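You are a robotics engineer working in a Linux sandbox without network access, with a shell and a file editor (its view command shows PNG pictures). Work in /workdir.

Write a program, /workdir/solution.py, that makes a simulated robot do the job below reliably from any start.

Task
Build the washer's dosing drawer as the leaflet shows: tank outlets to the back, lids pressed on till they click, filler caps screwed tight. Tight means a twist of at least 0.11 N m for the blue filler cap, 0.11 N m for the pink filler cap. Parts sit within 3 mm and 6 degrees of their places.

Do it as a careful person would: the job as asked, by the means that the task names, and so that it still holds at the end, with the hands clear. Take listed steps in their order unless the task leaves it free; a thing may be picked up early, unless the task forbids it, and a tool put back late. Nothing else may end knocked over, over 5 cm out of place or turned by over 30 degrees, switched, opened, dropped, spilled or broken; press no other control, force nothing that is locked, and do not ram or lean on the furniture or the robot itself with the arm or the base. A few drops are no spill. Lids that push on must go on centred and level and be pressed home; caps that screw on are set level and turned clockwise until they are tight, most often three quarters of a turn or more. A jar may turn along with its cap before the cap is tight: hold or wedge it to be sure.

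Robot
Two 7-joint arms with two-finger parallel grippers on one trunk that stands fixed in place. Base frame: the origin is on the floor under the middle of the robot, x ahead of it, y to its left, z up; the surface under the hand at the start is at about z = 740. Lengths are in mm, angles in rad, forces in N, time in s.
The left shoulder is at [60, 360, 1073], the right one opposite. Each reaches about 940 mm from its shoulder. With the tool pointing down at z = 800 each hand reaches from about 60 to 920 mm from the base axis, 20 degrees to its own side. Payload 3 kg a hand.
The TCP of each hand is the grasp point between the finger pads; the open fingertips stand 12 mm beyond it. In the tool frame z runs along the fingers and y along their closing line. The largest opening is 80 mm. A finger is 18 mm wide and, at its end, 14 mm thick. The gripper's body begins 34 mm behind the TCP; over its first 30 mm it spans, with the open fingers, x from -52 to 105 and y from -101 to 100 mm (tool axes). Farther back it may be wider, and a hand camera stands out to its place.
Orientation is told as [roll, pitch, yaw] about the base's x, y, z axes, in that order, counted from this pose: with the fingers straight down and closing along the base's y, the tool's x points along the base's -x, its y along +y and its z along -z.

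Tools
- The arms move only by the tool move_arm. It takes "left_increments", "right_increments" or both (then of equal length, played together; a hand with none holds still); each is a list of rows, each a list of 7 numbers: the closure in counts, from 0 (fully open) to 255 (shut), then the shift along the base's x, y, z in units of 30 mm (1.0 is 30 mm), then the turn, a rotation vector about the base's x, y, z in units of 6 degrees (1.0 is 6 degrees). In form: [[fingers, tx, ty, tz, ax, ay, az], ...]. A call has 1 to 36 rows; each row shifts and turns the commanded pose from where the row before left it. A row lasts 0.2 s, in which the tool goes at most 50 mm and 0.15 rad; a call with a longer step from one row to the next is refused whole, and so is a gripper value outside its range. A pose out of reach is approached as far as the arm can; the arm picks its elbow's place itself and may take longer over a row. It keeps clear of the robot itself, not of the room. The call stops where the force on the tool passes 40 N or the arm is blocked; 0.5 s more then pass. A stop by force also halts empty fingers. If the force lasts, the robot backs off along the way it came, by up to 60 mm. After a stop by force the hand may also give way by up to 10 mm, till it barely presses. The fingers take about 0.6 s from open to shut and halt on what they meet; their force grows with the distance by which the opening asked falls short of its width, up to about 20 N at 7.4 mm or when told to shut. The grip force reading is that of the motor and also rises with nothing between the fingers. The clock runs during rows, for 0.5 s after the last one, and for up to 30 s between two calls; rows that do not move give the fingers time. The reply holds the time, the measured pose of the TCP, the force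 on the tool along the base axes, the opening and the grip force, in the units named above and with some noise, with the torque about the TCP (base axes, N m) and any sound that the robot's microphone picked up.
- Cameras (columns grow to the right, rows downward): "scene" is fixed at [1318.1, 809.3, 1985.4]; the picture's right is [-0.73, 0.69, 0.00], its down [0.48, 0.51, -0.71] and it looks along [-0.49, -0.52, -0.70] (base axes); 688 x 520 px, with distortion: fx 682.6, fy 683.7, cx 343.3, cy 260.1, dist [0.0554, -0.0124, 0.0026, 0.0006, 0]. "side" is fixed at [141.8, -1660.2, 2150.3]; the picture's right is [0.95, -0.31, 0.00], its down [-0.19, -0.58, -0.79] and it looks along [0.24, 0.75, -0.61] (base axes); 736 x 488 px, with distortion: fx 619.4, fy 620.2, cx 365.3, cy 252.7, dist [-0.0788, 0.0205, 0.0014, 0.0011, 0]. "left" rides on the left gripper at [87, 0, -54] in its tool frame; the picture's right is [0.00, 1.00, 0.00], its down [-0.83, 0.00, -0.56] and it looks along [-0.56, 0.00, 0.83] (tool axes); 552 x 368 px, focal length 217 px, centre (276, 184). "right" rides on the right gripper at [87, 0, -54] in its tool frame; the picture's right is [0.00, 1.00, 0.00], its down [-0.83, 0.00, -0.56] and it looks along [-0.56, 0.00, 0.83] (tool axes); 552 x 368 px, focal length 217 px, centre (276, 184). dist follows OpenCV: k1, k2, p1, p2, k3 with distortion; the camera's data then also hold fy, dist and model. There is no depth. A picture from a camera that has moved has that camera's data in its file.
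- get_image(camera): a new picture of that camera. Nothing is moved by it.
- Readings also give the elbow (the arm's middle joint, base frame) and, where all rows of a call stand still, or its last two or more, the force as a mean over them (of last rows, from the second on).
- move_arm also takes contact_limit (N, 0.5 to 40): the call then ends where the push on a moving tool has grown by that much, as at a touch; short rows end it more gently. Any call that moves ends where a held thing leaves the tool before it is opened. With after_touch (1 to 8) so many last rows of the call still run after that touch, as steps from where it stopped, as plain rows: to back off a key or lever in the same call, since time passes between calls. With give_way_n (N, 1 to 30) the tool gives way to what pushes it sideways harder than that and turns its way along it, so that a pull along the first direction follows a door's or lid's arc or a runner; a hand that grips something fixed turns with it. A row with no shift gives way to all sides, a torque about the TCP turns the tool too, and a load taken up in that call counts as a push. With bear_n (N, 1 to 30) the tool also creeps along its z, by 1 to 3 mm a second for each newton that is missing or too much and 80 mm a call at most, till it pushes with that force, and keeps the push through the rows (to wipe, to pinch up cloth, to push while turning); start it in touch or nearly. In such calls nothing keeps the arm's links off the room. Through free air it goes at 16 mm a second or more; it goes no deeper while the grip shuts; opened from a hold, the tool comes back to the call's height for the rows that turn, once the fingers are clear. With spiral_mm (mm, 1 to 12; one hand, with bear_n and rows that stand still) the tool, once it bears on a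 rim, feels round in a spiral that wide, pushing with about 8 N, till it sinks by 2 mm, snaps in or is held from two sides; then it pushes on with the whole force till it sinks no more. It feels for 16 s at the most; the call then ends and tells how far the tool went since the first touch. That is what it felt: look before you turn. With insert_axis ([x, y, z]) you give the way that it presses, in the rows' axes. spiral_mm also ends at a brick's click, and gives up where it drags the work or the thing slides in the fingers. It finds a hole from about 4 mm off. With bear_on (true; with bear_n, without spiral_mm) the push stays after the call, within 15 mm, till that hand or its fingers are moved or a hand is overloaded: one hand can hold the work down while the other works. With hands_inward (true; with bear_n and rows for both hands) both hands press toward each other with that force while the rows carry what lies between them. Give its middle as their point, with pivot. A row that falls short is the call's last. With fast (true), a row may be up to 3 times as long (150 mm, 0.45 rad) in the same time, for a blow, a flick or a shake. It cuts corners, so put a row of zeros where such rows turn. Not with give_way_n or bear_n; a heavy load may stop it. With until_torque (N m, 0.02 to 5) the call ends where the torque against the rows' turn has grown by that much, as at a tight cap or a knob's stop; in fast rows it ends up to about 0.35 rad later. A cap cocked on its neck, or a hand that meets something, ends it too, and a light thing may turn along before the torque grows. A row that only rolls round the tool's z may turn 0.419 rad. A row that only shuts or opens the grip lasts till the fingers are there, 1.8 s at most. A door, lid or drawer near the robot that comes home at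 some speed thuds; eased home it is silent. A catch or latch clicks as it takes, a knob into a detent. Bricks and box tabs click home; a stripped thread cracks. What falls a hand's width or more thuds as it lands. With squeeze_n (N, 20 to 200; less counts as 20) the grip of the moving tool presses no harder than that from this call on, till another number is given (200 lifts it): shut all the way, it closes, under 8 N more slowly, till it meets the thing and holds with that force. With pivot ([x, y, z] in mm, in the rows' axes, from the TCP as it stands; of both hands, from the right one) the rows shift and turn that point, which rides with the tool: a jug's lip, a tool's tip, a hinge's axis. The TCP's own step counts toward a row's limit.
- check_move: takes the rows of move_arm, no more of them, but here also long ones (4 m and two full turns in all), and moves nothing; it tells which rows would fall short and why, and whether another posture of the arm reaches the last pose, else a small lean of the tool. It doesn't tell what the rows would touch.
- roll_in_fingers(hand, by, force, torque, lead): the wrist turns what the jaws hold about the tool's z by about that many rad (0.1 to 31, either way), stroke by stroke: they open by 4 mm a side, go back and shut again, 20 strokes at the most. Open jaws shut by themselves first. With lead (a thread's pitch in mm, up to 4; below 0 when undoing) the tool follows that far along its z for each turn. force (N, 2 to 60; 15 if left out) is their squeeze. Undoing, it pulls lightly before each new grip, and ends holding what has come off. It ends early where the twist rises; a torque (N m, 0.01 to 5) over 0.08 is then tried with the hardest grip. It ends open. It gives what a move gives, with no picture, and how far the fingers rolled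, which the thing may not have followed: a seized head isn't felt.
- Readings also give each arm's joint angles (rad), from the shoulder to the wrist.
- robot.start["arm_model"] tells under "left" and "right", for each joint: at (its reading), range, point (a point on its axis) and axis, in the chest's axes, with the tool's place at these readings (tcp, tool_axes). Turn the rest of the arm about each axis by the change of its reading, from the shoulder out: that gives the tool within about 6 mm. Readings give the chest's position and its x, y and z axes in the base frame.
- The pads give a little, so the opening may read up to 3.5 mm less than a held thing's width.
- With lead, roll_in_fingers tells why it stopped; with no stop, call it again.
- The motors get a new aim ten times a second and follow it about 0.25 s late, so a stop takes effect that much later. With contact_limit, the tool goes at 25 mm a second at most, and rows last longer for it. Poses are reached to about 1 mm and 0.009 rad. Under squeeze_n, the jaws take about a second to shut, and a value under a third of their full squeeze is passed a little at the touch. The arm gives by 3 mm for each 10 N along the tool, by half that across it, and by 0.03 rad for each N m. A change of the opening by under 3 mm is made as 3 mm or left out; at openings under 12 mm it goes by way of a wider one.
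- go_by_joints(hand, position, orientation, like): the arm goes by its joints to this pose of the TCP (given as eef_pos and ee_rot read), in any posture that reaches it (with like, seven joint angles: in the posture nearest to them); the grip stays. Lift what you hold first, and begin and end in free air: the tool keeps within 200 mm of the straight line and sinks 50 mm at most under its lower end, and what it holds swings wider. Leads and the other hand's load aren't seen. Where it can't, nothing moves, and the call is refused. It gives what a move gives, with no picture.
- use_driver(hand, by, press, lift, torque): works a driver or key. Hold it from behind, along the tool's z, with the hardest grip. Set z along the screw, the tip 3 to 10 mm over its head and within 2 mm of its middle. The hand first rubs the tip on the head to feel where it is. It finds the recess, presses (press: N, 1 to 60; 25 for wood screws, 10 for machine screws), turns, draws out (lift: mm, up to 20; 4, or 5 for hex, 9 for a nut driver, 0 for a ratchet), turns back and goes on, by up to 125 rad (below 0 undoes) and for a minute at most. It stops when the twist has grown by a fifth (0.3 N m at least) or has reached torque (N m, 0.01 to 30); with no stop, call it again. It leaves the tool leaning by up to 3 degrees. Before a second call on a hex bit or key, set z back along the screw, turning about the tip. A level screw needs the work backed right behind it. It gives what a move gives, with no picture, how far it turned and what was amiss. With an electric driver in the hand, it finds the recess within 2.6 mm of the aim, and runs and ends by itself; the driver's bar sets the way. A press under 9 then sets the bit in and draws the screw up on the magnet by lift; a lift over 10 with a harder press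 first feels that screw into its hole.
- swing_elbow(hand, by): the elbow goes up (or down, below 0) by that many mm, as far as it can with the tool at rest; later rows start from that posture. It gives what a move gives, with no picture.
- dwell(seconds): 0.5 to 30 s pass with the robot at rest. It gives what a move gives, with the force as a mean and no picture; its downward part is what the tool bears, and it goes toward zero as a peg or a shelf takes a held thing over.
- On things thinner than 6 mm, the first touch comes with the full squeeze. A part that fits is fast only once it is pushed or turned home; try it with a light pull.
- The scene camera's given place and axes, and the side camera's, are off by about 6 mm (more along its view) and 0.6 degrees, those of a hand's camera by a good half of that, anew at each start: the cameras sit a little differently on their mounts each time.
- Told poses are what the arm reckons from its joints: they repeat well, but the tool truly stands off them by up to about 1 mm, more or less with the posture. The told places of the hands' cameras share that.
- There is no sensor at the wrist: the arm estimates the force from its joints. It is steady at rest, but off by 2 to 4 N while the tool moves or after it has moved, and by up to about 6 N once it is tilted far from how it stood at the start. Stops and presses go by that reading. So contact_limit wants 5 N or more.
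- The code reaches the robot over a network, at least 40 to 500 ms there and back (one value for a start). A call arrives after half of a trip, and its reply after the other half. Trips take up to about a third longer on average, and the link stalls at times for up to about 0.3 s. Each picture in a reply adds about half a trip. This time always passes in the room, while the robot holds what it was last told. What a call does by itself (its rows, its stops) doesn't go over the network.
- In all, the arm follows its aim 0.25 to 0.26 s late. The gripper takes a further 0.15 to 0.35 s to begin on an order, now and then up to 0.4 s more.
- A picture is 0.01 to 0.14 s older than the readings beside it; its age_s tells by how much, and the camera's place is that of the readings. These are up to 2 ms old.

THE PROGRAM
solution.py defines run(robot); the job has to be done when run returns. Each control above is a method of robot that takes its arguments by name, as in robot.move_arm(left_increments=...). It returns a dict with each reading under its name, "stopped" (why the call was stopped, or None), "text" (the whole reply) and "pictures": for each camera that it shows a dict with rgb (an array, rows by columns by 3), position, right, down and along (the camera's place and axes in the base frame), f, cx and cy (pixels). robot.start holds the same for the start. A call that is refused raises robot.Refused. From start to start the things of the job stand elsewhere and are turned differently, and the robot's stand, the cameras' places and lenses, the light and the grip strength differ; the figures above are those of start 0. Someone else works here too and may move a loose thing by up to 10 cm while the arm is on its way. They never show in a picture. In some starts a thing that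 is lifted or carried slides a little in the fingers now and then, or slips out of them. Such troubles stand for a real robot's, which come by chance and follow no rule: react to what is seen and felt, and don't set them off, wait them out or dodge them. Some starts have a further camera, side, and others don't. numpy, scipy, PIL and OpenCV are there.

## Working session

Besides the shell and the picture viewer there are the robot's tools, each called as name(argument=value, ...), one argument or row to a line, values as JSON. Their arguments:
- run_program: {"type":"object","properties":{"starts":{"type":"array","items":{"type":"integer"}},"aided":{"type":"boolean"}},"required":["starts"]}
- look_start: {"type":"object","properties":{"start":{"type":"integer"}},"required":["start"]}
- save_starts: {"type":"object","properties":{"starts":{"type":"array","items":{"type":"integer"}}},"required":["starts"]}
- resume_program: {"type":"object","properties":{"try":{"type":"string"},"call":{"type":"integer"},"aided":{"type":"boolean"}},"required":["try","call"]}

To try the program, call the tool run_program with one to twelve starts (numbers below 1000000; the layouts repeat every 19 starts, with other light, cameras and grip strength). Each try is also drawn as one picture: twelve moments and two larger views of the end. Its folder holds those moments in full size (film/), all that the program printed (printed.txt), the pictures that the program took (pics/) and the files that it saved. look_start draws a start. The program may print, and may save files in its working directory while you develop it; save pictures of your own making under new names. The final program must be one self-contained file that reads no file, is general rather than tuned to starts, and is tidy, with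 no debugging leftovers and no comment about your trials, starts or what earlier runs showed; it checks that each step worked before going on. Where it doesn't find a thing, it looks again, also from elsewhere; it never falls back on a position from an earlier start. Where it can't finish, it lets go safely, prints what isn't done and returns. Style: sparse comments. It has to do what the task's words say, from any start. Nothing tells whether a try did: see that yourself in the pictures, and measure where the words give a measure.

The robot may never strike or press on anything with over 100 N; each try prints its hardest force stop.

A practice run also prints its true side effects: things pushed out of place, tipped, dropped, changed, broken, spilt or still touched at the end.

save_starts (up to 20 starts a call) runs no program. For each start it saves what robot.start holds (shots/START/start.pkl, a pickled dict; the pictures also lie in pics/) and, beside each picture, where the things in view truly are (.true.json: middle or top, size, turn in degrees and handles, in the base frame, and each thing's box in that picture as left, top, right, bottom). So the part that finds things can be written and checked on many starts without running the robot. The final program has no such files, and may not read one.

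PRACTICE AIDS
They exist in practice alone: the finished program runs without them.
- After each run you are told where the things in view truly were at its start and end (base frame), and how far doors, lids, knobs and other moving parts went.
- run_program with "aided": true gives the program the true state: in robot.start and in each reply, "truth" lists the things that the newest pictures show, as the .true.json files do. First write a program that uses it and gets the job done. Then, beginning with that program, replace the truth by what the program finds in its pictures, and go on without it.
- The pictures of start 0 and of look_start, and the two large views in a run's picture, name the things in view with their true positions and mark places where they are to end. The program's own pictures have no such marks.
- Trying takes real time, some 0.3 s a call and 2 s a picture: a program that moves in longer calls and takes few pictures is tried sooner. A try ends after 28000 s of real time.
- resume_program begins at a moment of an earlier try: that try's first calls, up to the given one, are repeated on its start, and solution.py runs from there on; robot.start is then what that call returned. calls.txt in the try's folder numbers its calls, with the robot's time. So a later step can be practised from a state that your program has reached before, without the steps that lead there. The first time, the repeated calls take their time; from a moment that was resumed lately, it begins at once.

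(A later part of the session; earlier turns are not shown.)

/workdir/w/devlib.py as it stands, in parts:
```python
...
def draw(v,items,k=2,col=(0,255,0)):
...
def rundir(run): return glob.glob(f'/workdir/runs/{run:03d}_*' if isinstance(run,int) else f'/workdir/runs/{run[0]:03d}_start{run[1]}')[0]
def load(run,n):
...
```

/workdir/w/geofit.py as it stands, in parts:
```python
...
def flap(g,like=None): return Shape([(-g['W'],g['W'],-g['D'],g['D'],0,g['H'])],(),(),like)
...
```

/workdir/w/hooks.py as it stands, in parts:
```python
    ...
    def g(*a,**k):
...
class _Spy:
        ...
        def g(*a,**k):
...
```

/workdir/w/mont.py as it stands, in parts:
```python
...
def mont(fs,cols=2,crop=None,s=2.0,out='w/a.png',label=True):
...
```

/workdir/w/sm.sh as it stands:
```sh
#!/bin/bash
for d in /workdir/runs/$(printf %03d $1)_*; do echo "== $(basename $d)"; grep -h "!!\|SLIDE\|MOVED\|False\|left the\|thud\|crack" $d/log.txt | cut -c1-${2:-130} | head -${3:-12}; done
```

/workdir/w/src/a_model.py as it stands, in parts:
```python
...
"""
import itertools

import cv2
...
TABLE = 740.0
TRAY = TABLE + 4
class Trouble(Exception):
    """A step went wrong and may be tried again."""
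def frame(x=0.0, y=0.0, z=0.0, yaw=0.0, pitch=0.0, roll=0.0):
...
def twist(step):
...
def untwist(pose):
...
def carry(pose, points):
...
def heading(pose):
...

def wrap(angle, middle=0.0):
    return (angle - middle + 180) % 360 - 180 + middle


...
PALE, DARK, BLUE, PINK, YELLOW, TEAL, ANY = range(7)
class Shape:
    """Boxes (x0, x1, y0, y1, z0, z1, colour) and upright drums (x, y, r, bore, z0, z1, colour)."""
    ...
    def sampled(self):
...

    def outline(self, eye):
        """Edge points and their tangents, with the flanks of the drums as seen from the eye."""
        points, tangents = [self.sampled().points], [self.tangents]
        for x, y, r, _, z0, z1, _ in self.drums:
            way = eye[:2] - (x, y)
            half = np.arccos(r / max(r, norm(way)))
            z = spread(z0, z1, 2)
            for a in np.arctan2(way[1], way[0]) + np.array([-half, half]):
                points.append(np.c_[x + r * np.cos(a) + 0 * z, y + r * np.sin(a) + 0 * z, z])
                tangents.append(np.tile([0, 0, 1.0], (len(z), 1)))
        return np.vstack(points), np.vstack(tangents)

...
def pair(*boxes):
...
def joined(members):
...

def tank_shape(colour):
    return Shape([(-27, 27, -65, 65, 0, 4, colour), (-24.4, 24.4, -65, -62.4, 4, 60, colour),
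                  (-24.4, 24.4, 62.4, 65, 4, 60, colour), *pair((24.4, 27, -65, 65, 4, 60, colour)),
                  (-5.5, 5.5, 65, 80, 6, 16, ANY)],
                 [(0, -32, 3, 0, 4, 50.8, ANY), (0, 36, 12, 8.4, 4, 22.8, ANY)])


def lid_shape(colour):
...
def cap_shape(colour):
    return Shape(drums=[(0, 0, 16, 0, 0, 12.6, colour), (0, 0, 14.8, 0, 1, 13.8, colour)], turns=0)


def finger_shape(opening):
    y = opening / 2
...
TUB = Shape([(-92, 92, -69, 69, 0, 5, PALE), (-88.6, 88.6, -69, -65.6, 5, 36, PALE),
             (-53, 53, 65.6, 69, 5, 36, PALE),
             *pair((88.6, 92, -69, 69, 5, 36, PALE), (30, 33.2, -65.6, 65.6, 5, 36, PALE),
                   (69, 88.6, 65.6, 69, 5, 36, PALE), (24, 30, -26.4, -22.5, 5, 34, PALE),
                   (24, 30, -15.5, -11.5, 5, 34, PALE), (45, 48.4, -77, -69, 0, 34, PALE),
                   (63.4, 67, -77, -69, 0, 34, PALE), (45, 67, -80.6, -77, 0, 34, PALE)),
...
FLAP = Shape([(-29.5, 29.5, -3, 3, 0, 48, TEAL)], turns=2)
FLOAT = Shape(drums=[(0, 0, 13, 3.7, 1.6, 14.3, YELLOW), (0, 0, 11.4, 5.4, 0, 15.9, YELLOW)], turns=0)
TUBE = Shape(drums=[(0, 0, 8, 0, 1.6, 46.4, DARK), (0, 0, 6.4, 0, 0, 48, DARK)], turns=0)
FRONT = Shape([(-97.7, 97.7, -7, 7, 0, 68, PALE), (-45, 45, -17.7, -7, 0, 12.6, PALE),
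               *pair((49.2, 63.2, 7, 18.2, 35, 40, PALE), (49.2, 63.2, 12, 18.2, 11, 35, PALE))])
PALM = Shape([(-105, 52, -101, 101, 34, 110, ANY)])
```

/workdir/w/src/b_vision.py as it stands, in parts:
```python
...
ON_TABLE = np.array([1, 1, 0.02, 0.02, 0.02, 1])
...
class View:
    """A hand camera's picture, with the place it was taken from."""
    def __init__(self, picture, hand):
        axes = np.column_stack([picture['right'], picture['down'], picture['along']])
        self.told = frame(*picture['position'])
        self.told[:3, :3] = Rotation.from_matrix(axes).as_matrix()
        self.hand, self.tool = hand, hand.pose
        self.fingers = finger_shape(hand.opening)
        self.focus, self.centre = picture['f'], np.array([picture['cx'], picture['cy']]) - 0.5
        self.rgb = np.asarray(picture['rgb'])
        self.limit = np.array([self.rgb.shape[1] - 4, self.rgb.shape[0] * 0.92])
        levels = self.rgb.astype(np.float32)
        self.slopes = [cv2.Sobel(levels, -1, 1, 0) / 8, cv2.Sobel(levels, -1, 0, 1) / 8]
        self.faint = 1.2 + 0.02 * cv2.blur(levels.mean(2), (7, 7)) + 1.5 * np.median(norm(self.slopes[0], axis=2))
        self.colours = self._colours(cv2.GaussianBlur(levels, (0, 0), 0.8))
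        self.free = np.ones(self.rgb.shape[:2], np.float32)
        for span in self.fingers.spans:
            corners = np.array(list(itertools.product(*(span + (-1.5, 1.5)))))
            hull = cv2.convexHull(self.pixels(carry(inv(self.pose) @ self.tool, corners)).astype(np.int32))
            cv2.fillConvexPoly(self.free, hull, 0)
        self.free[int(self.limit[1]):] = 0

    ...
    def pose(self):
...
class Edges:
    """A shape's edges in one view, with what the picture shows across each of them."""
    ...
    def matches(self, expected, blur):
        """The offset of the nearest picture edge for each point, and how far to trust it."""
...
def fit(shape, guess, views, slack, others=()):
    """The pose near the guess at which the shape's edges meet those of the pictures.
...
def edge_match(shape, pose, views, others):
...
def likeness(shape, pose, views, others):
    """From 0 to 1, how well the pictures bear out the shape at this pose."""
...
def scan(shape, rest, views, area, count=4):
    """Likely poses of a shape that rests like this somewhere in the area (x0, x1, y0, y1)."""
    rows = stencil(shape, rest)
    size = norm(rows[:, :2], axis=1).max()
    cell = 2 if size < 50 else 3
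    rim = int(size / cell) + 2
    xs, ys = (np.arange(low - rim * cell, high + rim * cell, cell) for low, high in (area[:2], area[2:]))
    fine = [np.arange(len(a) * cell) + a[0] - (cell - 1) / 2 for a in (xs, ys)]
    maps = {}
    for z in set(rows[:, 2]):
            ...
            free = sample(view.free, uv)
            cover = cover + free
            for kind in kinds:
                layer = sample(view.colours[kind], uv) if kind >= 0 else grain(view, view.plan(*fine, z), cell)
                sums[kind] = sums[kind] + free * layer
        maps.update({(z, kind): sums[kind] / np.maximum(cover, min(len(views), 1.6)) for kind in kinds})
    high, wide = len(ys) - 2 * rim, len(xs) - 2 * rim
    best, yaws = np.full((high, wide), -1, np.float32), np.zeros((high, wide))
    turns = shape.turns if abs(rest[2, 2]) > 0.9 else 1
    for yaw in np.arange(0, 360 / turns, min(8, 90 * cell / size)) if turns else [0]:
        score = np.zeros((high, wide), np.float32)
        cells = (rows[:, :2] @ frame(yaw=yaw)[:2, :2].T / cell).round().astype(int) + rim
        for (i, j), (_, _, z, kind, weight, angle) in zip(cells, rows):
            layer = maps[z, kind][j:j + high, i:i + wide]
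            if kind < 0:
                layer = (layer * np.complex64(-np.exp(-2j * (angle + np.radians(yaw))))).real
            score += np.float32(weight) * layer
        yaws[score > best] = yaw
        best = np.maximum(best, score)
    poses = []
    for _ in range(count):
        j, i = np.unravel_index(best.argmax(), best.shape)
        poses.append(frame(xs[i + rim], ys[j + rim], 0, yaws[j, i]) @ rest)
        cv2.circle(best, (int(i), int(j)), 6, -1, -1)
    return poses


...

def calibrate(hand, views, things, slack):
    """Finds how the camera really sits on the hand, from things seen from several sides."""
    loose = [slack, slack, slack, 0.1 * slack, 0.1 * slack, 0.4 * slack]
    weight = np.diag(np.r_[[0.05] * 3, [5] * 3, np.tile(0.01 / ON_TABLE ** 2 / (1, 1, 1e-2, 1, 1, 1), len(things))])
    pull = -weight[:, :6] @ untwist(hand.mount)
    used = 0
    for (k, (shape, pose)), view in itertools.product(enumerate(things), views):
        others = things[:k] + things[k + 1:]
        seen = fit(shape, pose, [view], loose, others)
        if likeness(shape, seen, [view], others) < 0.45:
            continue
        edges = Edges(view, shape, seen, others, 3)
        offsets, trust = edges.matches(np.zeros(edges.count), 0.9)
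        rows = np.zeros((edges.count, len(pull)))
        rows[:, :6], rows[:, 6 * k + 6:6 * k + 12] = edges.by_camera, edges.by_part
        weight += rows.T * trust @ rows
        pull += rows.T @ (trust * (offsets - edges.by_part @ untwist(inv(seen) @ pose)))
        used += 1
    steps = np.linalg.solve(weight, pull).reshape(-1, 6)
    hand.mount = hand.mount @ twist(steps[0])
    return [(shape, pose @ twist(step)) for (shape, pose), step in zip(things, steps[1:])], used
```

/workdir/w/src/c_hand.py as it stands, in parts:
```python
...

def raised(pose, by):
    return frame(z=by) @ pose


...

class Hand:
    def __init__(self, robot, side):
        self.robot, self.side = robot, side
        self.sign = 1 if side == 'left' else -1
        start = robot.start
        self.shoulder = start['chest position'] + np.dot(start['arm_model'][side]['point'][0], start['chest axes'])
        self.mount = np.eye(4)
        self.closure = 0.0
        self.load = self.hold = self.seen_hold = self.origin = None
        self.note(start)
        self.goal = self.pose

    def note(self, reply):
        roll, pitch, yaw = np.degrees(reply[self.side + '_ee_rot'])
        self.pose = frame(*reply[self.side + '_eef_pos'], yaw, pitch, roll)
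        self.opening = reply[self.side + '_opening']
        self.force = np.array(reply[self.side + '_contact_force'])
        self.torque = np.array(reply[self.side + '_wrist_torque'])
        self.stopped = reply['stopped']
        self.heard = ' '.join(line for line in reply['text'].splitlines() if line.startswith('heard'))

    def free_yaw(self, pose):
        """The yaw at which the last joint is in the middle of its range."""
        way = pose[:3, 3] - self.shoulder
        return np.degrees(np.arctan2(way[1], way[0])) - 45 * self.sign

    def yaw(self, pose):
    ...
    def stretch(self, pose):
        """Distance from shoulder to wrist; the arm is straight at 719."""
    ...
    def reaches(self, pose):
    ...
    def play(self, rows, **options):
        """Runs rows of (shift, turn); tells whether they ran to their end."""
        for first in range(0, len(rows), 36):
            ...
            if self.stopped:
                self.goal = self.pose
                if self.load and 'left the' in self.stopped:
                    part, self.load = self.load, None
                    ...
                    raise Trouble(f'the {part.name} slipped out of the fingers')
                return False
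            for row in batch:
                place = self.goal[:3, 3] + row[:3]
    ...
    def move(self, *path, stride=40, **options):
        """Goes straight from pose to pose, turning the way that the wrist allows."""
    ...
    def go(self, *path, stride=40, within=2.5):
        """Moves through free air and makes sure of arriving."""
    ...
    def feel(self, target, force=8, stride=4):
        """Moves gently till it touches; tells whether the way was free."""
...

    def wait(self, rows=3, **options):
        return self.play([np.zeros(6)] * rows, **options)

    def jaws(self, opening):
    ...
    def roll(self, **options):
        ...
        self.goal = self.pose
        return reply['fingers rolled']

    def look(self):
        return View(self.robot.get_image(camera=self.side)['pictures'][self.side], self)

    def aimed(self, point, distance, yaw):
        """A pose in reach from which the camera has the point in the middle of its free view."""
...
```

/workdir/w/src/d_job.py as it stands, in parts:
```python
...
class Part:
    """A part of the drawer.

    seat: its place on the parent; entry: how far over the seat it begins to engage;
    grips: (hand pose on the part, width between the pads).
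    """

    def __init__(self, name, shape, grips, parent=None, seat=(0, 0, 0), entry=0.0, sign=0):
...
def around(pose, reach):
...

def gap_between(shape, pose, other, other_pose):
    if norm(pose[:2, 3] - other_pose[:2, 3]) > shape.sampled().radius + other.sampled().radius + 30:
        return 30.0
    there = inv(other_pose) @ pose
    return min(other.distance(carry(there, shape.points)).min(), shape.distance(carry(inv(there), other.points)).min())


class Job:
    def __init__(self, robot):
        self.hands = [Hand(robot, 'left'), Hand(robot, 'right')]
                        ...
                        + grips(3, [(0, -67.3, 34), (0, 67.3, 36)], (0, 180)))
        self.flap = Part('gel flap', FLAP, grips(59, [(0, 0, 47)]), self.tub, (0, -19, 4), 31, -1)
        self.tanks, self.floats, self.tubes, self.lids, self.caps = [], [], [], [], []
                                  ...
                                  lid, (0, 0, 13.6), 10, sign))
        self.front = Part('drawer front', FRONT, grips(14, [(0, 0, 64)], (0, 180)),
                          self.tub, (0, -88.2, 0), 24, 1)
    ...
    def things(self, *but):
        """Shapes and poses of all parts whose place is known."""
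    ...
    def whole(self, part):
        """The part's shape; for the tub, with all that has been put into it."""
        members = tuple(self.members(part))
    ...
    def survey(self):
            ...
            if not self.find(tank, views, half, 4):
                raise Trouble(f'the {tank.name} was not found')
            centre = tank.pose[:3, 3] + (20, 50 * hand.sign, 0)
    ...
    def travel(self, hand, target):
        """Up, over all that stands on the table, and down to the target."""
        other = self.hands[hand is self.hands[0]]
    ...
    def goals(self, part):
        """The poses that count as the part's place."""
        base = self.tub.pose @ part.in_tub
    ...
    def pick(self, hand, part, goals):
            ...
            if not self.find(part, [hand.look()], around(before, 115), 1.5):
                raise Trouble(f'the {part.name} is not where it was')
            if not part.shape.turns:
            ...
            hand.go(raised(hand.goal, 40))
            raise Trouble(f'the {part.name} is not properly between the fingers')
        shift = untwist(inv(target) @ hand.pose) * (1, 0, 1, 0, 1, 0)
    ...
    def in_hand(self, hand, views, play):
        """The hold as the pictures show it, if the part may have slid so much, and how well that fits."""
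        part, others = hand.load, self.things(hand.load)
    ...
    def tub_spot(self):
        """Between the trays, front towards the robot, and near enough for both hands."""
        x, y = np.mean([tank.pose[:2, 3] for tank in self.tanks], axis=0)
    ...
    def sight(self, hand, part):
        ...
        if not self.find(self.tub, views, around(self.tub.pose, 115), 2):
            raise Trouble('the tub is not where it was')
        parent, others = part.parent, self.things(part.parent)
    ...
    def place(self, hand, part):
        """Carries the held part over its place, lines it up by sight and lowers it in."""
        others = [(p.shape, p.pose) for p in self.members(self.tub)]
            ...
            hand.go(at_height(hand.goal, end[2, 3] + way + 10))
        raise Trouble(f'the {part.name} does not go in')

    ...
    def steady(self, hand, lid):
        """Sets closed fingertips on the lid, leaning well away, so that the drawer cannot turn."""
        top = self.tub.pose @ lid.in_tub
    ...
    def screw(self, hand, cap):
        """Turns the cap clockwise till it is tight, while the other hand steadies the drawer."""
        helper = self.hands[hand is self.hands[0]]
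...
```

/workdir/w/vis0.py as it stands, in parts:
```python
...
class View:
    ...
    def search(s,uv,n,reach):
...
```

View /workdir/w/a.png

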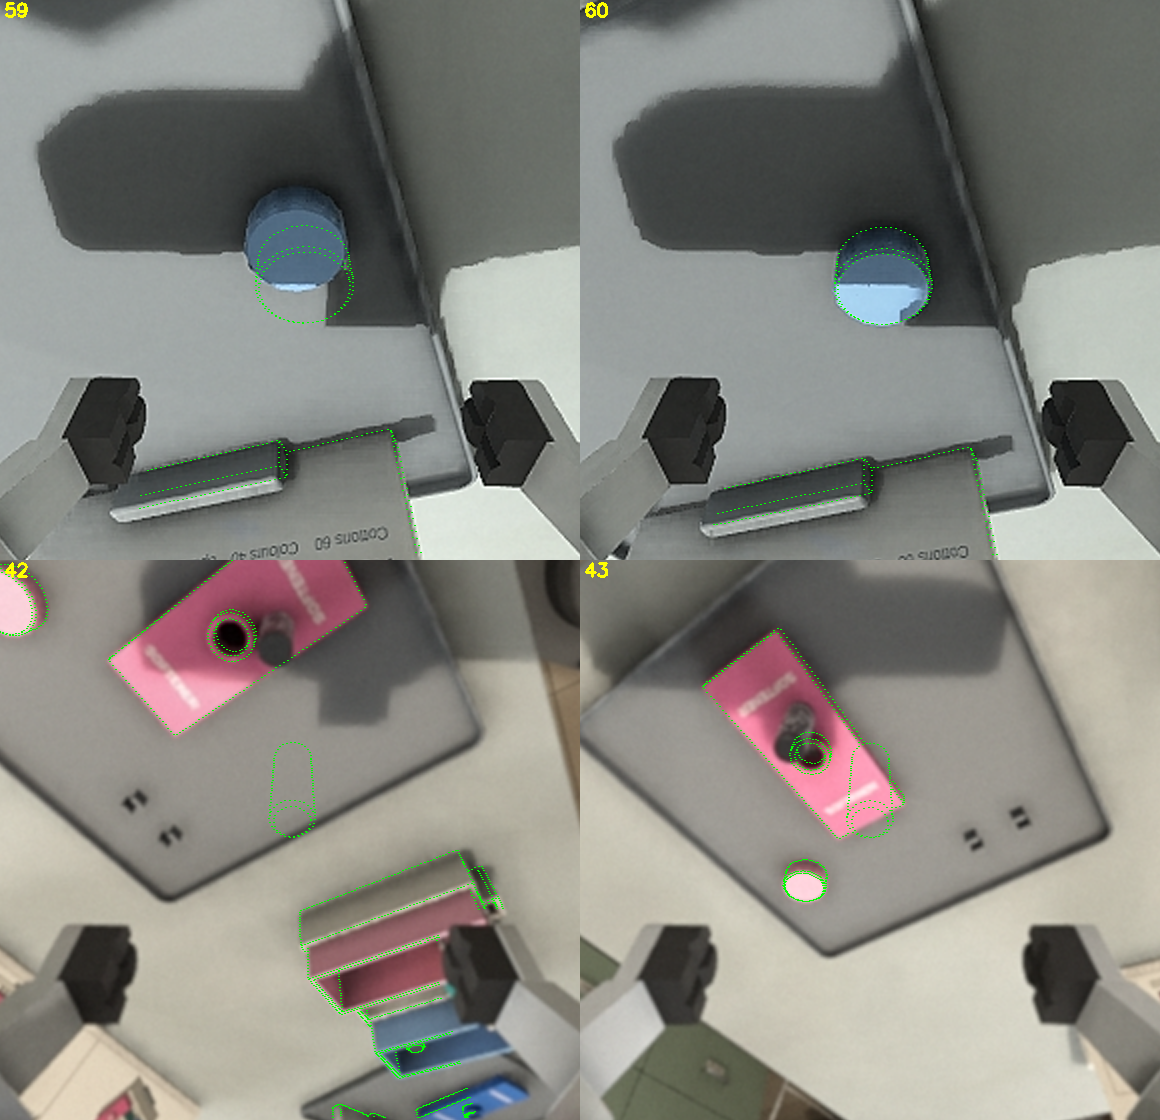

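```bash
cd /workdir/w; cat > /tmp/tr.py <<'E'
exec(open('/workdir/w/devlib.py').read())
RIM=Shape([*pair((125,130,-135,135,0,12,ANY)),(-125,125,130,135,0,12,ANY),(-125,125,-135,-130,0,12,ANY)],turns=2).sampled()
ims=[]
for run in [(21,k) for k in (2,3,4,5,6,7)]+[(22,k) for k in range(8,16)]:
    N=len(glob.glob(rundir(run)+'/v*.pkl'))
    J2=load(run,16)[0]
    for side,ns in ((1,range(1,7)),(-1,range(8,14))):
        vs=[]
        for n in ns:
            J,h,v=load(run,n); h.mount=load(run,ns[-1]+1)[1].mount; vs.append(v)
        tr=[]
        for f in glob.glob(f'/workdir/shots/{run[1]}/pics/*.true.json'):
            tr+=[t for t in json.load(open(f))['things'] if t['name'].startswith('detergent p' if side>0 else 'softener p')]
        t=tr[0]; T=frame(*t['centre'][:2],740,t['yaw'])
        mid=np.mean([p.pose[:3,3] for p in J2.order if p.sign==side],axis=0)
        t0=time.time(); others=J2.things()
        gs=scan(RIM,frame(z=740),vs[:3],around(frame(*mid),70),3)
        gs+=[g@frame(yaw=90) for g in gs]
        fs=[fit(RIM,g,vs[:3],2.5*ON_TABLE,others) for g in gs]; ms=[edge_match(RIM,f,vs[:3],others) for f in fs]
        b=fs[int(np.argmax(ms))]; e=untwist(inv(T)@b); 
        print(run[1],side,e[:2].round(1),'%.1f'%((e[5]+90)%180-90),'%.2f'%max(ms),'%.1fs'%(time.time()-t0),t['size'] if run[1]==2 else '',end=' | ' if side>0 else '\n')
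        if run[1] in (2,) : ims.append(draw(vs[0],[(RIM,T)],2)[:500,200:900])
mont(ims,2,None,1,'/workdir/w/a.png')
E
export OMP_NUM_THREADS=1 OPENBLAS_NUM_THREADS=1; python3 /tmp/tr.py
```

```text
2 1 [0.8 0.1] 0.2 0.45 1.4s [260.0, 270.0, 13.0] | 2 -1 [-0.6 -3.6] -0.7 0.36 1.6s [260.0, 270.0, 16.0]
3 1 [ 0.5 -3.3] -0.2 0.41 1.5s  | 3 -1 [-1.  -1.7] -0.0 0.46 1.6s 
4 1 [ 0.1 -3.1] -0.1 0.45 1.5s  | 4 -1 [ 1.3 -2.9] 0.1 0.41 1.6s 
5 1 [ 0.8 -1.3] -0.6 0.49 1.3s  | 5 -1 [-1.4 -2.7] -0.1 0.43 1.5s 
6 1 [ 0.9 -2.3] 0.3 0.45 1.3s  | 6 -1 [-0.5 -2.7] 0.1 0.46 1.5s 
7 1 [ 2.7 -2.4] 0.0 0.49 1.4s  | 7 -1 [-1.2 -1.7] 0.6 0.41 1.6s 
8 1 [ 1.3 -5.2] -0.3 0.44 1.3s  | 8 -1 [-3.4 -2.8] 0.5 0.37 1.5s 
9 1 [ 0.9 -3. ] 0.0 0.43 1.4s  | 9 -1 [-0.7 -1.7] 0.7 0.44 1.6s 
10 1 [-0.7 -5.2] 89.4 0.50 1.4s  | 10 -1 [ 0.4 -1.7] 0.2 0.44 1.5s 
11 1 [-1.7 -5.9] -89.7 0.48 1.3s  | 11 -1 [-1.2 -3.5] 0.3 0.48 1.5s 
12 1 [ -2.4 -11.5] 89.9 0.46 1.2s  | 12 -1 [-2.2 -1.8] -0.2 0.40 1.4s 
13 1 [ 1.3 -2.2] -0.2 0.44 1.4s  | 13 -1 [ 1.  -2.3] -0.3 0.47 1.5s 
14 1 [ 0.6 -3.1] -0.1 0.46 1.3s  | 14 -1 [ 0.6 -1.6] 0.2 0.35 1.6s 
15 1 [ 0.5 -2.4] 0.2 0.48 1.3s  | 15 -1 [ 0.5 -2.4] 0.0 0.43 1.5s 
```

```bash
cd /workdir/w; cat > /tmp/ab.py <<'E'
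exec(open('/workdir/w/devlib.py').read())
import re
R={}
for run in [(22,k) for k in range(8,16)]:
    L=open(rundir(run)+'/log.txt').read().splitlines()
    for i,l in enumerate(L):
        m=re.search(r'  check (.*) \[',l)
        if not m: continue
        k=i-1
        while 'find tub' not in L[k]: k-=1
        n=int(re.search(r'\[(\d+)\]',L[k]).group(1)); f=re.search(r'\((\S+) (\S+) (\S+) y(\S+?)[ )]',L[k])
        J,h,v=load(run,n); J.tub.pose=frame(*map(float,f.groups())); J.things()
        for p in J.order:
            if p.name==m.group(1) or (not p.seated and p.parent.seated):
                at=J.tub.pose@p.in_tub; o=J.things(p)
                if norm((at-h.pose)[:2,3])>90: continue
                T=fit(p.shape,at,[v],(1.5,1.5,2,1,1,1),o)
                R.setdefault((p.name.split()[-1],p.seated),[]).append((likeness(p.shape,T,[v],o),edge_match(p.shape,T,[v],o)))
for k in sorted(R): r=np.array(R[k]); print(k,len(r),'like',np.percentile(r[:,0],[0,50,100]),'edge',np.percentile(r[:,1],[0,50,100]))
E
export OMP_NUM_THREADS=1 OPENBLAS_NUM_THREADS=1; python3 /tmp/ab.py
```

```text
('cap', False) 14 like [0.16 0.24 0.37] edge [0.17 0.24 0.37]
('cap', True) 13 like [0.3  0.59 0.64] edge [0.5  0.59 0.64]
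('flap', True) 8 like [0.45 0.71 0.79] edge [0.7  0.76 0.81]
('float', False) 20 like [0.   0.02 0.03] edge [0.   0.1  0.14]
('float', True) 16 like [0.55 0.67 0.76] edge [0.56 0.68 0.76]
('front', False) 22 like [0.08 0.23 0.49] edge [0.08 0.24 0.49]
('front', True) 6 like [0.7  0.77 0.85] edge [0.7  0.77 0.85]
('lid', False) 47 like [0.27 0.46 0.52] edge [0.27 0.46 0.52]
('lid', True) 14 like [0.6  0.73 0.83] edge [0.6  0.73 0.83]
('tank', False) 16 like [0.04 0.13 0.33] edge [0.15 0.27 0.34]
('tank', True) 16 like [0.65 0.76 0.83] edge [0.65 0.76 0.83]
('tube', False) 32 like [0.05 0.13 0.31] edge [0.16 0.31 0.5 ]
('tube', True) 15 like [0.25 0.34 0.48] edge [0.38 0.56 0.67]
```

View /workdir/w/a.png

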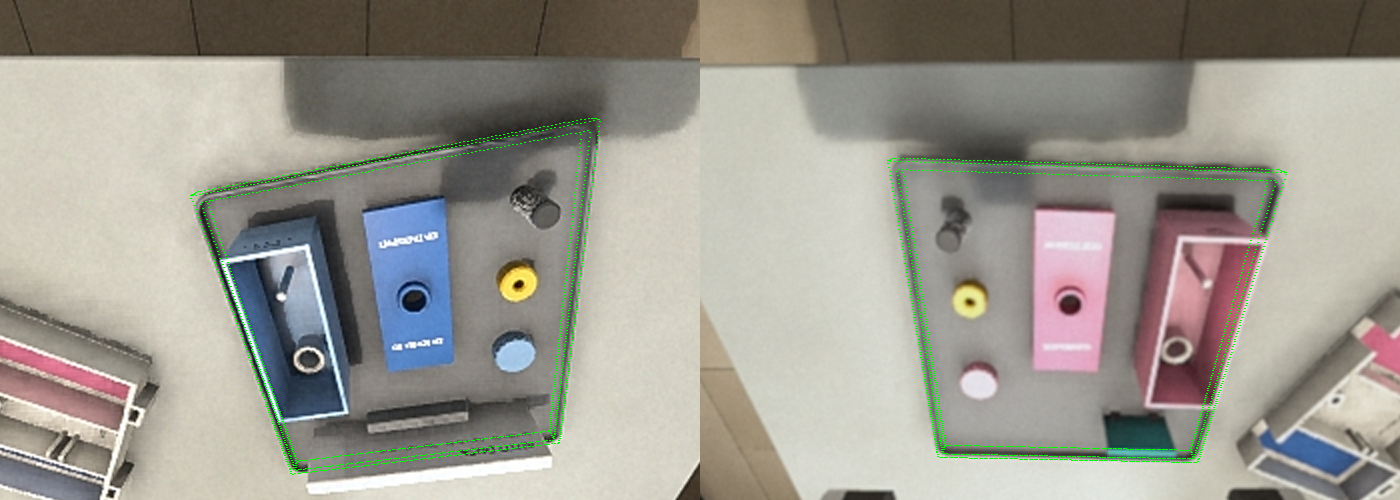

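```bash
cd /workdir/w; cp -r src src_v22; ls src
```

```text
a_model.py
b_vision.py
c_hand.py
d_job.py
```

```bash
cd /workdir/w; python3 - <<'E'
p='src/a_model.py'; s=open(p).read()
s=s.replace('''def wrap(angle''','''def tilt(pose):
    return np.degrees(np.arccos(np.clip(pose[2, 2], -1, 1)))


def raised(pose, by):
    return frame(z=by) @ pose


def at_height(pose, z):
    return raised(pose, z - pose[2, 3])


def close(pose, other, distance, angle):
    step = untwist(inv(pose) @ other)
    return norm(step[:3]) < distance and norm(step[3:]) < angle


def wrap(angle''')
s=s.replace('''    def outline(self, eye):''','''    def bottom(self, pose):
        return carry(pose, self.sampled().points)[:, 2].min()

    def top(self, pose):
        return carry(pose, self.sampled().points)[:, 2].max()

    def outline(self, eye):''')
s=s.replace('''def tank_shape(colour):''','''def gap_between(shape, pose, other, other_pose):
    reach = [np.hypot(s.sampled().radius, s.height) for s in (shape, other)]
    if norm(pose[:3, 3] - other_pose[:3, 3]) > sum(reach) + 20:
        return 20.0
    there = inv(other_pose) @ pose
    return min(other.distance(carry(there, shape.points)).min(), shape.distance(carry(inv(there), other.points)).min())


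def tank_shape(colour):''')
s=s.replace('''    return Shape(drums=[(0, 0, 16, 0, 0, 12.6, colour), (0, 0, 14.8, 0, 1, 13.8, colour)], turns=0)


def finger''','''    return Shape(drums=[(0, 0, 16, 12.4, 0, 12.6, colour), (0, 0, 14.8, 0, 10, 13.8, colour)], turns=0)


@functools.lru_cache(64)
def finger''')
s=s.replace("import itertools\n","import functools\nimport itertools\nfrom collections import namedtuple\n")
s=s.replace('''PALM = Shape(''','''RIM = Shape([*pair((124.5, 129.5, -134.5, 134.5, 0, 11.5, ANY)), (-124.5, 124.5, 129.5, 134.5, 0, 11.5, ANY),
             (-124.5, 124.5, -134.5, -129.5, 0, 11.5, ANY)], turns=2)
HOLDER = Shape(pair((13, 23, 3.5, 8, 0, 12, ANY), (13, 23, -8, -3.5, 0, 12, ANY)))
PALM = Shape(''')
open(p,'w').write(s)

p='src/b_vision.py'; s=open(p).read()
s=s.replace('"""Likely poses of a shape that rests like this somewhere in the area (x0, x1, y0, y1)."""','"""Likely (score, pose) of a shape that rests like this somewhere in the area (x0, x1, y0, y1)."""')
s=s.replace("turns = shape.turns if abs(rest[2, 2]) > 0.9 else 1","turns = shape.turns if abs(rest[2, 2]) > 0.999 else 1")
s=s.replace("        poses.append(frame(xs[i + rim], ys[j + rim], 0, yaws[j, i]) @ rest)","        poses.append((best[j, i], frame(xs[i + rim], ys[j + rim], 0, yaws[j, i]) @ rest))")
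a=s.index("def calibrate(")
s=s[:a]+'''def calibrate(hand, views, shape, pose, slack):
    """Finds how the camera really sits on the hand, from a thing seen from several sides."""
    loose = [slack, slack, slack, 0.1 * slack, 0.1 * slack, 0.4 * slack]
    weight = np.diag([0.05] * 3 + [5] * 3 + [0.01, 0.01, 2500, 25, 25, 0.01])
    pull = -weight[:, :6] @ untwist(hand.mount)
    for view in views:
        seen = fit(shape, pose, [view], loose)
        if likeness(shape, seen, [view], []) < 0.45:
            continue
        edges = Edges(view, shape, seen, [], 3)
        offsets, trust = edges.matches(np.zeros(edges.count), 0.9)
        rows = np.c_[edges.by_camera, edges.by_part]
        weight += rows.T * trust @ rows
        pull += rows.T @ (trust * (offsets - edges.by_part @ untwist(inv(seen) @ pose)))
    steps = np.linalg.solve(weight, pull)
    hand.mount = hand.mount @ twist(steps[:6])
    return pose @ twist(steps[6:])
'''
s=s.replace("self.fingers = finger_shape(hand.opening)","self.fingers = finger_shape(round(hand.opening, 1))")
open(p,'w').write(s)

p='src/c_hand.py'; s=open(p).read()
a=s.index("def raised("); b=s.index("class Hand:")
s=s[:a]+'''def backed(pose, by):
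    """The hand's pose drawn back as nearly upward as its jaws allow."""
    up = np.array([0, 0, 1.0]) - pose[2, 1] * pose[:3, 1]
    return frame(*(by * up / norm(up))) @ pose


def hand_shapes(pose, opening):
    return [(finger_shape(round(opening)), pose), (PALM, pose)]


def room(pose, opening, things):
    """Least gap between a hand at this pose and the things."""
    return min([gap_between(*piece, *thing) for thing in things for piece in hand_shapes(pose, opening)] + [20])


'''+s[b:]
s=s.replace("        self.load = self.hold = self.seen_hold = self.origin = None\n","        self.load = self.hold = self.seen_hold = self.width = None\n        self.heard = ''\n")
s=s.replace('''        self.force = np.array(reply[self.side + '_contact_force'])
        self.torque = np.array(reply[self.side + '_wrist_torque'])
        self.stopped = reply['stopped']
        self.heard = ' '.join(line for line in reply['text'].splitlines() if line.startswith('heard'))
''','''        self.stopped = reply['stopped']
        self.heard += ''.join(line for line in reply['text'].splitlines() if line.startswith('heard'))
        if self.load:
            part, part.pose = self.load, self.pose @ inv(self.hold)
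            if 'left the' in (self.stopped or '') or self.opening < 0.4 * self.width:
                self.load, self.goal = None, self.pose
                raise Trouble(f'the {part.name} slipped out of the fingers')
''')
a=s.index("                if self.load and 'left the' in self.stopped"); b=s.index("                return False\n")
s=s[:a]+s[b:]
s=s.replace('''        return View(self.robot.get_image(camera=self.side)['pictures'][self.side], self)
''','''        reply = self.robot.get_image(camera=self.side)
        self.note(reply)
        return View(reply['pictures'][self.side], self)
''')
s=s.replace('''    def wait(self, rows=3, **options):
        return self.play([np.zeros(6)] * rows, **options)
''','''    def wait(self, rows):
        self.play([np.zeros(6)] * rows)
''')
s=s.replace('''        return reply['fingers rolled']
''','''        return abs(reply['fingers rolled'])
''')
open(p,'w').write(s)
E
cat > src/d_parts.py <<'E'
# ---------------------------------------------------------------- the parts and where they are

WORKSPACE = (400, 1040, -640, 640)
ANY_WAY = range(0, 360, 15)
FLAT_RESTS = [(0, 0), (90, 0), (0, 90), (-90, 0), (0, -90), (180, 0)]
LEANING_RESTS = [rest for angle in (22, 45, 68, -22, -45, -68) for rest in ((angle, 0), (0, angle))]


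class Part:
    """A part of the drawer.

    seat: its place on the parent; entry: how far over the seat it begins to engage; sign: the
    side whose tray holds it; grips, spare_grips: (hand pose on the part, width between the pads),
    the spare ones for a part that has fallen over; sure: the edge match that shows it seated.
    """

    def __init__(self, name, shape, grips, parent=None, seat=(0, 0, 0), entry=0.0, sign=0,
                 spare_grips=(), reversible=False, sure=0.45):
        self.name, self.shape, self.grips, self.spare_grips = name, shape.sampled(), grips, spare_grips
        self.parent, self.entry, self.sign, self.sure = parent, entry, sign, sure
        self.seat = frame(*seat)
        self.in_tub = parent.in_tub @ self.seat if parent else np.eye(4)
        self.flips = [np.eye(4)] + [frame(z=self.shape.height, roll=180)] * reversible
        self.pose = None
        self.seated = parent is None
        self.done = False
        self.turned = 0.0
        self.blocked = []

    def most_like(self, pose, other):
        """Of the poses that look the same as this one, the one that is turned most like the other."""
        pose = max((pose @ flip for flip in self.flips), key=lambda twin: twin[:3, 2] @ other[:3, 2])
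        step = (0.01, 360, 180)[self.shape.turns]
        return pose @ frame(yaw=step * round(heading(inv(pose) @ other) / step))

    def rests(self, angles):
        """Those of the (pitch, roll) that differ for this part, as poses on a floor at height 0."""
        poses = [frame(pitch=pitch, roll=roll) for pitch, roll in angles
                 if (self.shape.turns == 1 or min(pitch, roll) >= 0) and (self.shape.turns or not roll)
                 and (pitch < 180 or len(self.flips) == 1)]
        return [raised(pose, -self.shape.bottom(pose)) for pose in poses]


def from_above(width, places, yaws=(90, -90)):
    return [(frame(*place, yaw), width) for place in places for yaw in yaws]


def from_below(width, places, yaws=(90, -90)):
    return [(frame(*place, yaw, 180), width) for place in places for yaw in yaws]


def from_aside(width, places, yaws, spins=(0,)):
    return [(frame(yaw=yaw) @ frame(*place, 0, -90) @ frame(yaw=spin), width)
            for place in places for yaw in yaws for spin in spins]


def around(pose, reach):
    x, y = pose[:2, 3]
    return x - reach, x + reach, y - reach, y + reach


class Bench:
    """The parts in the leaflet's order, and what is known of their places."""

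    def __init__(self):
        self.tub = Part('tub', TUB, from_above(3, [(x, y, 34) for x in (-31.6, 31.6) for y in (10, 45, -48)])
                        + from_above(3, [(x, y, 34) for x in (-90.3, 90.3) for y in (0, 45, -45)])
                        + from_above(3, [(0, -67.3, 34), (0, 67.3, 36)], (0, 180)))
        self.flap = Part('gel flap', FLAP, from_above(59, [(0, 0, 47)]), self.tub, (0, -19, 4), 31, -1,
                         from_aside(59, [(-9.8, 0, 13)], (90, -90)), True)
        self.tanks, self.floats, self.tubes, self.lids, self.caps = [], [], [], [], []
        for name, colour, sign in (('blue', BLUE, 1), ('pink', PINK, -1)):
            tank = Part(f'{name} tank', tank_shape(colour), from_above(54, [(0, y, 51) for y in (3, 15, -10, 30, -25)]),
                        self.tub, (-61 * sign, 0, 4), 33, sign,
                        from_aside(60, [(-20, y, 30) for y in (-30, 30)], (0, 180), (90, -90)))
            lid = Part(f'{name} lid', lid_shape(colour), from_above(54, [(0, y, 17.5) for y in (0, 12, -12, 26, -26)]),
                       tank, (0, 0, 56.4), 4, sign, from_below(54, [(0, y, 1) for y in (-28, 28)]), sure=0.55)
            self.tanks.append(tank)
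            self.lids.append(lid)
            self.floats.append(Part(f'float of the {name} tank', FLOAT, from_above(26, [(0, 0, 19), (0, 0, 23)], ANY_WAY),
                                    tank, (0, -32, 4), 48, sign, from_aside(26, [(-6, 0, -2)], ANY_WAY), True))
            self.tubes.append(Part(f'filter tube of the {name} tank', TUBE, from_above(16, [(0, 0, 50)], ANY_WAY),
                                   tank, (0, 36, 4), 20, sign, from_aside(16, [(-5.2, 0, 12), (-9, 0, 12)], ANY_WAY),
                                   True, 0.34))
            self.caps.append(Part(f'{name} filler cap', cap_shape(colour), from_above(32, [(0, 0, 16)], ANY_WAY),
                                  lid, (0, 0, 13.6), 10, sign,
                                  from_aside(32, [(-6, 0, -3)], ANY_WAY) + from_below(32, [(0, 0, -2)], ANY_WAY)))
        self.front = Part('drawer front', FRONT, from_above(14, [(0, 0, 64)], (0, 180)), self.tub, (0, -88.2, 0), 24, 1,
                          from_aside(68, [(-8, y, 34) for y in (-30, 30)], (90, -90), (90, -90)), sure=0.55)
        self.order = [self.flap, *self.tanks, self.floats[0], self.tubes[0], self.floats[1], self.tubes[1],
                      *self.lids, *self.caps, self.front]
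        self.parts = [self.tub] + self.order
        self.trays, self.fixtures, self.wholes = {}, {}, {}

    def things(self, *but):
        """Shapes and poses of all things whose place is known."""
        for part in self.order:
            if part.seated:
                part.pose = self.tub.pose @ part.in_tub
        return ([(part.shape, part.pose) for part in self.parts if part.pose is not None and part not in but]
                + [(RIM, tray) for tray in self.trays.values()] + list(self.fixtures.items()))

    def members(self, part):
        return [p for p in self.parts if p.seated] if part is self.tub else [part]

    def whole(self, part):
        """The part's shape; for the tub, with all that has been put into it."""
        members = tuple(self.members(part))
        if len(members) == 1:
            return part.shape
        if members not in self.wholes:
            self.wholes[members] = joined([(p.shape, p.in_tub[:3, 3]) for p in members]).sampled()
        return self.wholes[members]

    def floor(self, pose):
        on_tray = any((np.abs((inv(tray) @ pose)[:2, 3]) < 130).all() for tray in self.trays.values())
        return TRAY if on_tray else TABLE

    def seat(self, part):
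        return self.tub.pose @ part.in_tub

    def find(self, part, views, area, slack=2.5):
        """Looks for the part, resting as it did before, and notes its pose; tells whether it shows."""
        shape, others = self.whole(part), self.things(*self.members(part))
        before = frame(z=TABLE if part is self.tub else TRAY) if part.pose is None else part.pose
        guesses = [pose for _, pose in scan(shape, frame(*-before[:2, 3]) @ before, views, area, 6 if shape.radius < 40 else 3)]
        if shape.turns == 1 and tilt(before) < 10:
            guesses += [guess @ frame(yaw=180) for guess in guesses]
        axes = np.abs(before[:3, :3].T)
        loose = slack * np.r_[axes @ ON_TABLE[:3], axes @ ON_TABLE[3:]]
        best, score = None, 0.33 if len(self.members(part)) > 1 else 0.42
        for guess in guesses + [before] * (part.pose is not None):
            if guess is not before and any(gap_between(shape, guess, *other) < -3 for other in others if other[0] is not RIM):
                continue
            pose = fit(shape, guess, views, loose, others)
            merit = likeness(shape, pose, views, others) + 0.06 * (guess is before)
            if merit > score:
                best, score = pose, merit
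        if best is not None:
            part.pose = part.most_like(best, before)
        return best is not None

    def find_tray(self, tank, views):
        others = self.things()
        guesses = [pose @ frame(yaw=yaw) for _, pose in scan(RIM, frame(z=TABLE), views, around(tank.pose, 110), 3)
                   for yaw in (0, 90)]
        poses = [fit(RIM, guess, views, 2.5 * ON_TABLE, others) for guess in guesses]
        self.trays[tank.sign] = max(poses, key=lambda pose: edge_match(RIM, pose, views, others))

    def settle(self, part, guess, views):
        """(Merit, pose) of the part near the guess, free to lie in any way."""
        shape, others = self.whole(part), self.things(*self.members(part))
        pose = guess
        for slack in ((3, 3, 3, 6, 6, 4), (2, 2, 2, 3, 3, 2)):
            pose = part.most_like(fit(shape, pose, views, slack, others), np.eye(4))
        merit = likeness(shape, pose, views, others)
        if tilt(pose) < 6 and abs(pose[2, 3] - self.floor(pose)) < 3:
            flat = fit(shape, frame(*pose[:2, 3], self.floor(pose), heading(pose)), views, ON_TABLE, others)
            merit, pose = max((merit, pose), (likeness(shape, flat, views, others) + 0.04, flat), key=lambda m: m[0])
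        sunk = min([shape.bottom(pose) - self.floor(pose)] + [gap_between(shape, pose, *other) for other in others])
        return merit - 0.05 * max(0, -sunk - 2), pose

    def trace(self, part, views, area):
        """(Merit, pose) of the likeliest ways in which the part may have come to lie in the area."""
        shape, others = self.whole(part), self.things(*self.members(part))
        levels = np.arange(TABLE + 2, max(s.top(pose) for s, pose in others) + 4, 9)
        found = []
        for angles in (FLAT_RESTS, LEANING_RESTS):
            for rest in part.rests(angles):
                guesses = [guess for level in levels for guess in scan(shape, raised(rest, level), views, area, 3)]
                poses = [pose for _, pose in sorted(guesses, key=lambda guess: -guess[0])[:12]]
                if shape.turns == 1 or part in self.caps:
                    poses += [frame(*pose[:2, 3], 0, 180) @ frame(*-pose[:2, 3]) @ pose for pose in poses[:3]]
                poses = [p for p in poses if all(gap_between(shape, p, *other) > -4 for other in others)]
                found += [self.settle(part, pose, views) for pose in poses[:3] + poses[-2:]]
            found.sort(key=lambda result: -result[0])
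            if found and found[0][0] > 0.6:
                break
        return found

    def sits(self, part, views, distance=2.5, angle=4):
        """Whether the pictures show the part in its place."""
        seat, others = self.seat(part), self.things(part)
        pose = fit(part.shape, seat, views, (1.5, 1.5, 2, 1, 1, 1), others)
        step = untwist(inv(seat) @ pose) * (1, 1, 0.7, 1, 1, 1)
        return (norm(step[:3]) < distance and norm(step[3:]) < angle and likeness(part.shape, pose, views, others) > 0.18
                and edge_match(part.shape, pose, views, others) > part.sure)
E
rm src/d_job.py
cat > src/e_job.py <<'E'
# ---------------------------------------------------------------- the job

Grip = namedtuple('Grip', 'hand at hold width opening')


class Job(Bench):
    def __init__(self, robot):
        super().__init__()
        self.setbacks = (Trouble, robot.Refused)
        self.hands = [Hand(robot, 'left'), Hand(robot, 'right')]

    def other(self, hand):
        return self.hands[hand is self.hands[0]]

    # ------------------------------------------------------------ getting about

    def park(self, hand):
        self.travel(hand, frame(520, 400 * hand.sign, 1000))

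    @staticmethod
    def parked(hand, pose):
        return hand.sign * pose[1, 3] > 380 and pose[2, 3] > 990

    def travel(self, hand, target):
        """Up, over all that stands on the table, and down to the target."""
        other = self.other(hand)
        if not self.parked(other, other.goal) and not self.parked(hand, target):
            self.park(other)
        top = max([TABLE + 76] + [shape.top(pose) for shape, pose in self.things(hand.load)])
        ends = []
        for pose in (hand.goal, target):
            pieces = hand_shapes(pose, 80) + ([(hand.load.shape, pose @ inv(hand.hold))] if hand.load else [])
            ends.append(backed(pose, max(0, top + 12 - min(shape.bottom(at) for shape, at in pieces))))
        if close(at_height(hand.goal, 0), at_height(target, 0), 12, 8):
            ends = [at_height(pose, max(hand.goal[2, 3], target[2, 3])) for pose in (hand.goal, target)]
        hand.go(*ends, target, stride=28 if hand.load else 45)

    def look_at(self, hand, point, distance, yaw):
        self.travel(hand, hand.aimed(np.array(point, float), distance, yaw))
        return hand.look()

    def look_around(self, point, distance):
        """Three views of the point from different sides, by the nearer hand."""
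        hand = min(self.hands, key=lambda hand: norm(hand.shoulder - point))
        return [self.look_at(hand, point, distance, yaw * hand.sign) for yaw in (70, -25, -120)]

    # ------------------------------------------------------------ finding things

    def survey(self, hand):
        """The hand looks over its side, learns how its camera sits and finds the things there."""
        tank = self.tanks[hand.sign < 0]
        half = (*WORKSPACE[:2], *sorted((-60 * hand.sign, WORKSPACE[3] * hand.sign)))
        hand.mount, tank.pose = np.eye(4), None
        hand.jaws(80)
        for x, y, distance in ((640, 280, 330), (700, 200, 280), (600, 200, 280), (720, 340, 280)):
            views = [self.look_at(hand, (x, y * hand.sign, TRAY), distance, 0)]
            if self.find(tank, views, half, 4):
                break
        else:
            raise Trouble(f'the {tank.name} was not found')
        centre = tank.pose[:3, 3] + (20, 50 * hand.sign, 0)
        views += [self.look_at(hand, centre, 290, yaw * hand.sign) for yaw in (70, -70)]
        tank.pose = calibrate(hand, views, tank.shape, tank.pose, 4)
        views += [self.look_at(hand, tank.pose[:3, 3] + (0, 0, 40), 190, yaw * hand.sign) for yaw in (-110, -20, 70)]
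        tank.pose = calibrate(hand, views, tank.shape, tank.pose, 1.5)
        singly = [fit(tank.shape, tank.pose, [view], 2 * ON_TABLE) for view in views]
        if sum(close(pose, tank.pose, 2, 1.5) and likeness(tank.shape, pose, [view], []) > 0.4
               for pose, view in zip(singly, views)) < 5:
            raise Trouble(f'the pictures of the {tank.name} do not agree')
        for part in sorted(self.order, key=lambda part: -part.shape.radius):
            if part.sign == hand.sign:
                self.find(part, views, half)
        self.find_tray(tank, views[:4])
        if self.flap.sign == hand.sign and self.flap.pose is not None:
            self.fixtures[HOLDER] = self.flap.pose
        return self.look_at(hand, tank.pose[:3, 3] + (30, -200 * hand.sign, 0), 290, 0)

    def search(self, part):
        """Looks for the part however it lies, first where it was last, then over the whole bench."""
        trays = [tray[:3, 3] for tray in sorted(self.trays.values(), key=lambda tray: -part.sign * tray[1, 3])]
        places = [trays[0], np.mean(trays, axis=0), trays[1]]
        places += [tray + (x, np.sign(tray[1]) * y, 0) for tray in trays for x, y in ((-110, -110), (110, -110), (0, 150))]
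        if part.pose is not None:
            places.insert(0, part.pose[:3, 3])
        for x, y, _ in places:
            views = self.look_around((x, y, TRAY + 20), 260)
            area = around(frame(x, y), 140)
            for other in [self.tub] + [p for p in self.order if not p.seated]:
                if other is not part and other.pose is not None and norm(other.pose[:2, 3] - (x, y)) < 170:
                    self.find(other, views, around(other.pose, 40))
            for merit, pose in self.trace(part, views, area)[:1]:
                if merit > 0.3:
                    near = self.look_around(carry(pose, np.array([0, 0, part.shape.height / 2])), 180 + part.shape.radius / 2)
                    merit, pose = self.settle(part, pose, near)
                    if merit < 0.55:
                        merit, pose = max([(merit, pose)] + self.trace(part, near, around(pose, 30)), key=lambda m: m[0])
                    if merit > 0.42:
                        part.pose = pose
                        return
        raise Trouble(f'the {part.name} was not found')

    def find_tub(self, views):
        if not self.find(self.tub, views, around(self.tub.pose, 115), 2):
            self.tub.done = False
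            raise Trouble('the tub is not where it was')

    # ------------------------------------------------------------ taking hold

    def goals(self, part):
        """The poses that count as the part's place."""
        return [self.seat(part) @ frame(yaw=yaw) for yaw in (ANY_WAY, [0], [0, 180])[part.shape.turns]]

    def handles(self, part):
        """The part's grips; a tub with tanks in it is taken by these."""
        held = [p for p in self.lids if p.seated] or [p for p in self.tanks if p.seated]
        if part is self.tub and held:
            return [(p.in_tub @ grip, width) for p in held for grip, width in p.grips]
        return part.grips

    @staticmethod
    def leaned(grips, leans):
        """The grips turned about their closing lines, as (cost, hold, width)."""
        for (grip, width), lean in itertools.product(grips, leans):
            hold = grip @ frame(z=9 * np.sin(np.radians(abs(lean))) - 12, pitch=lean) @ frame(z=12)
            yield abs(lean) / 4 + norm(grip[:2, 3]) / 12, hold, width

    @staticmethod
    def tipped(part, hold, tip):
        """The part's pose once the closing jaws have tipped it over its bottom edge."""
        if not tip:
            return part.pose
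        base = frame(*part.pose[:3, 3], heading(part.pose @ hold))
        points = carry(inv(base) @ part.pose, part.shape.points)
        edge = (points[points[:, 2] < 2, 1] * np.sign(tip)).min() * np.sign(tip)
        return base @ frame(y=edge, roll=tip) @ frame(y=-edge) @ inv(base) @ part.pose

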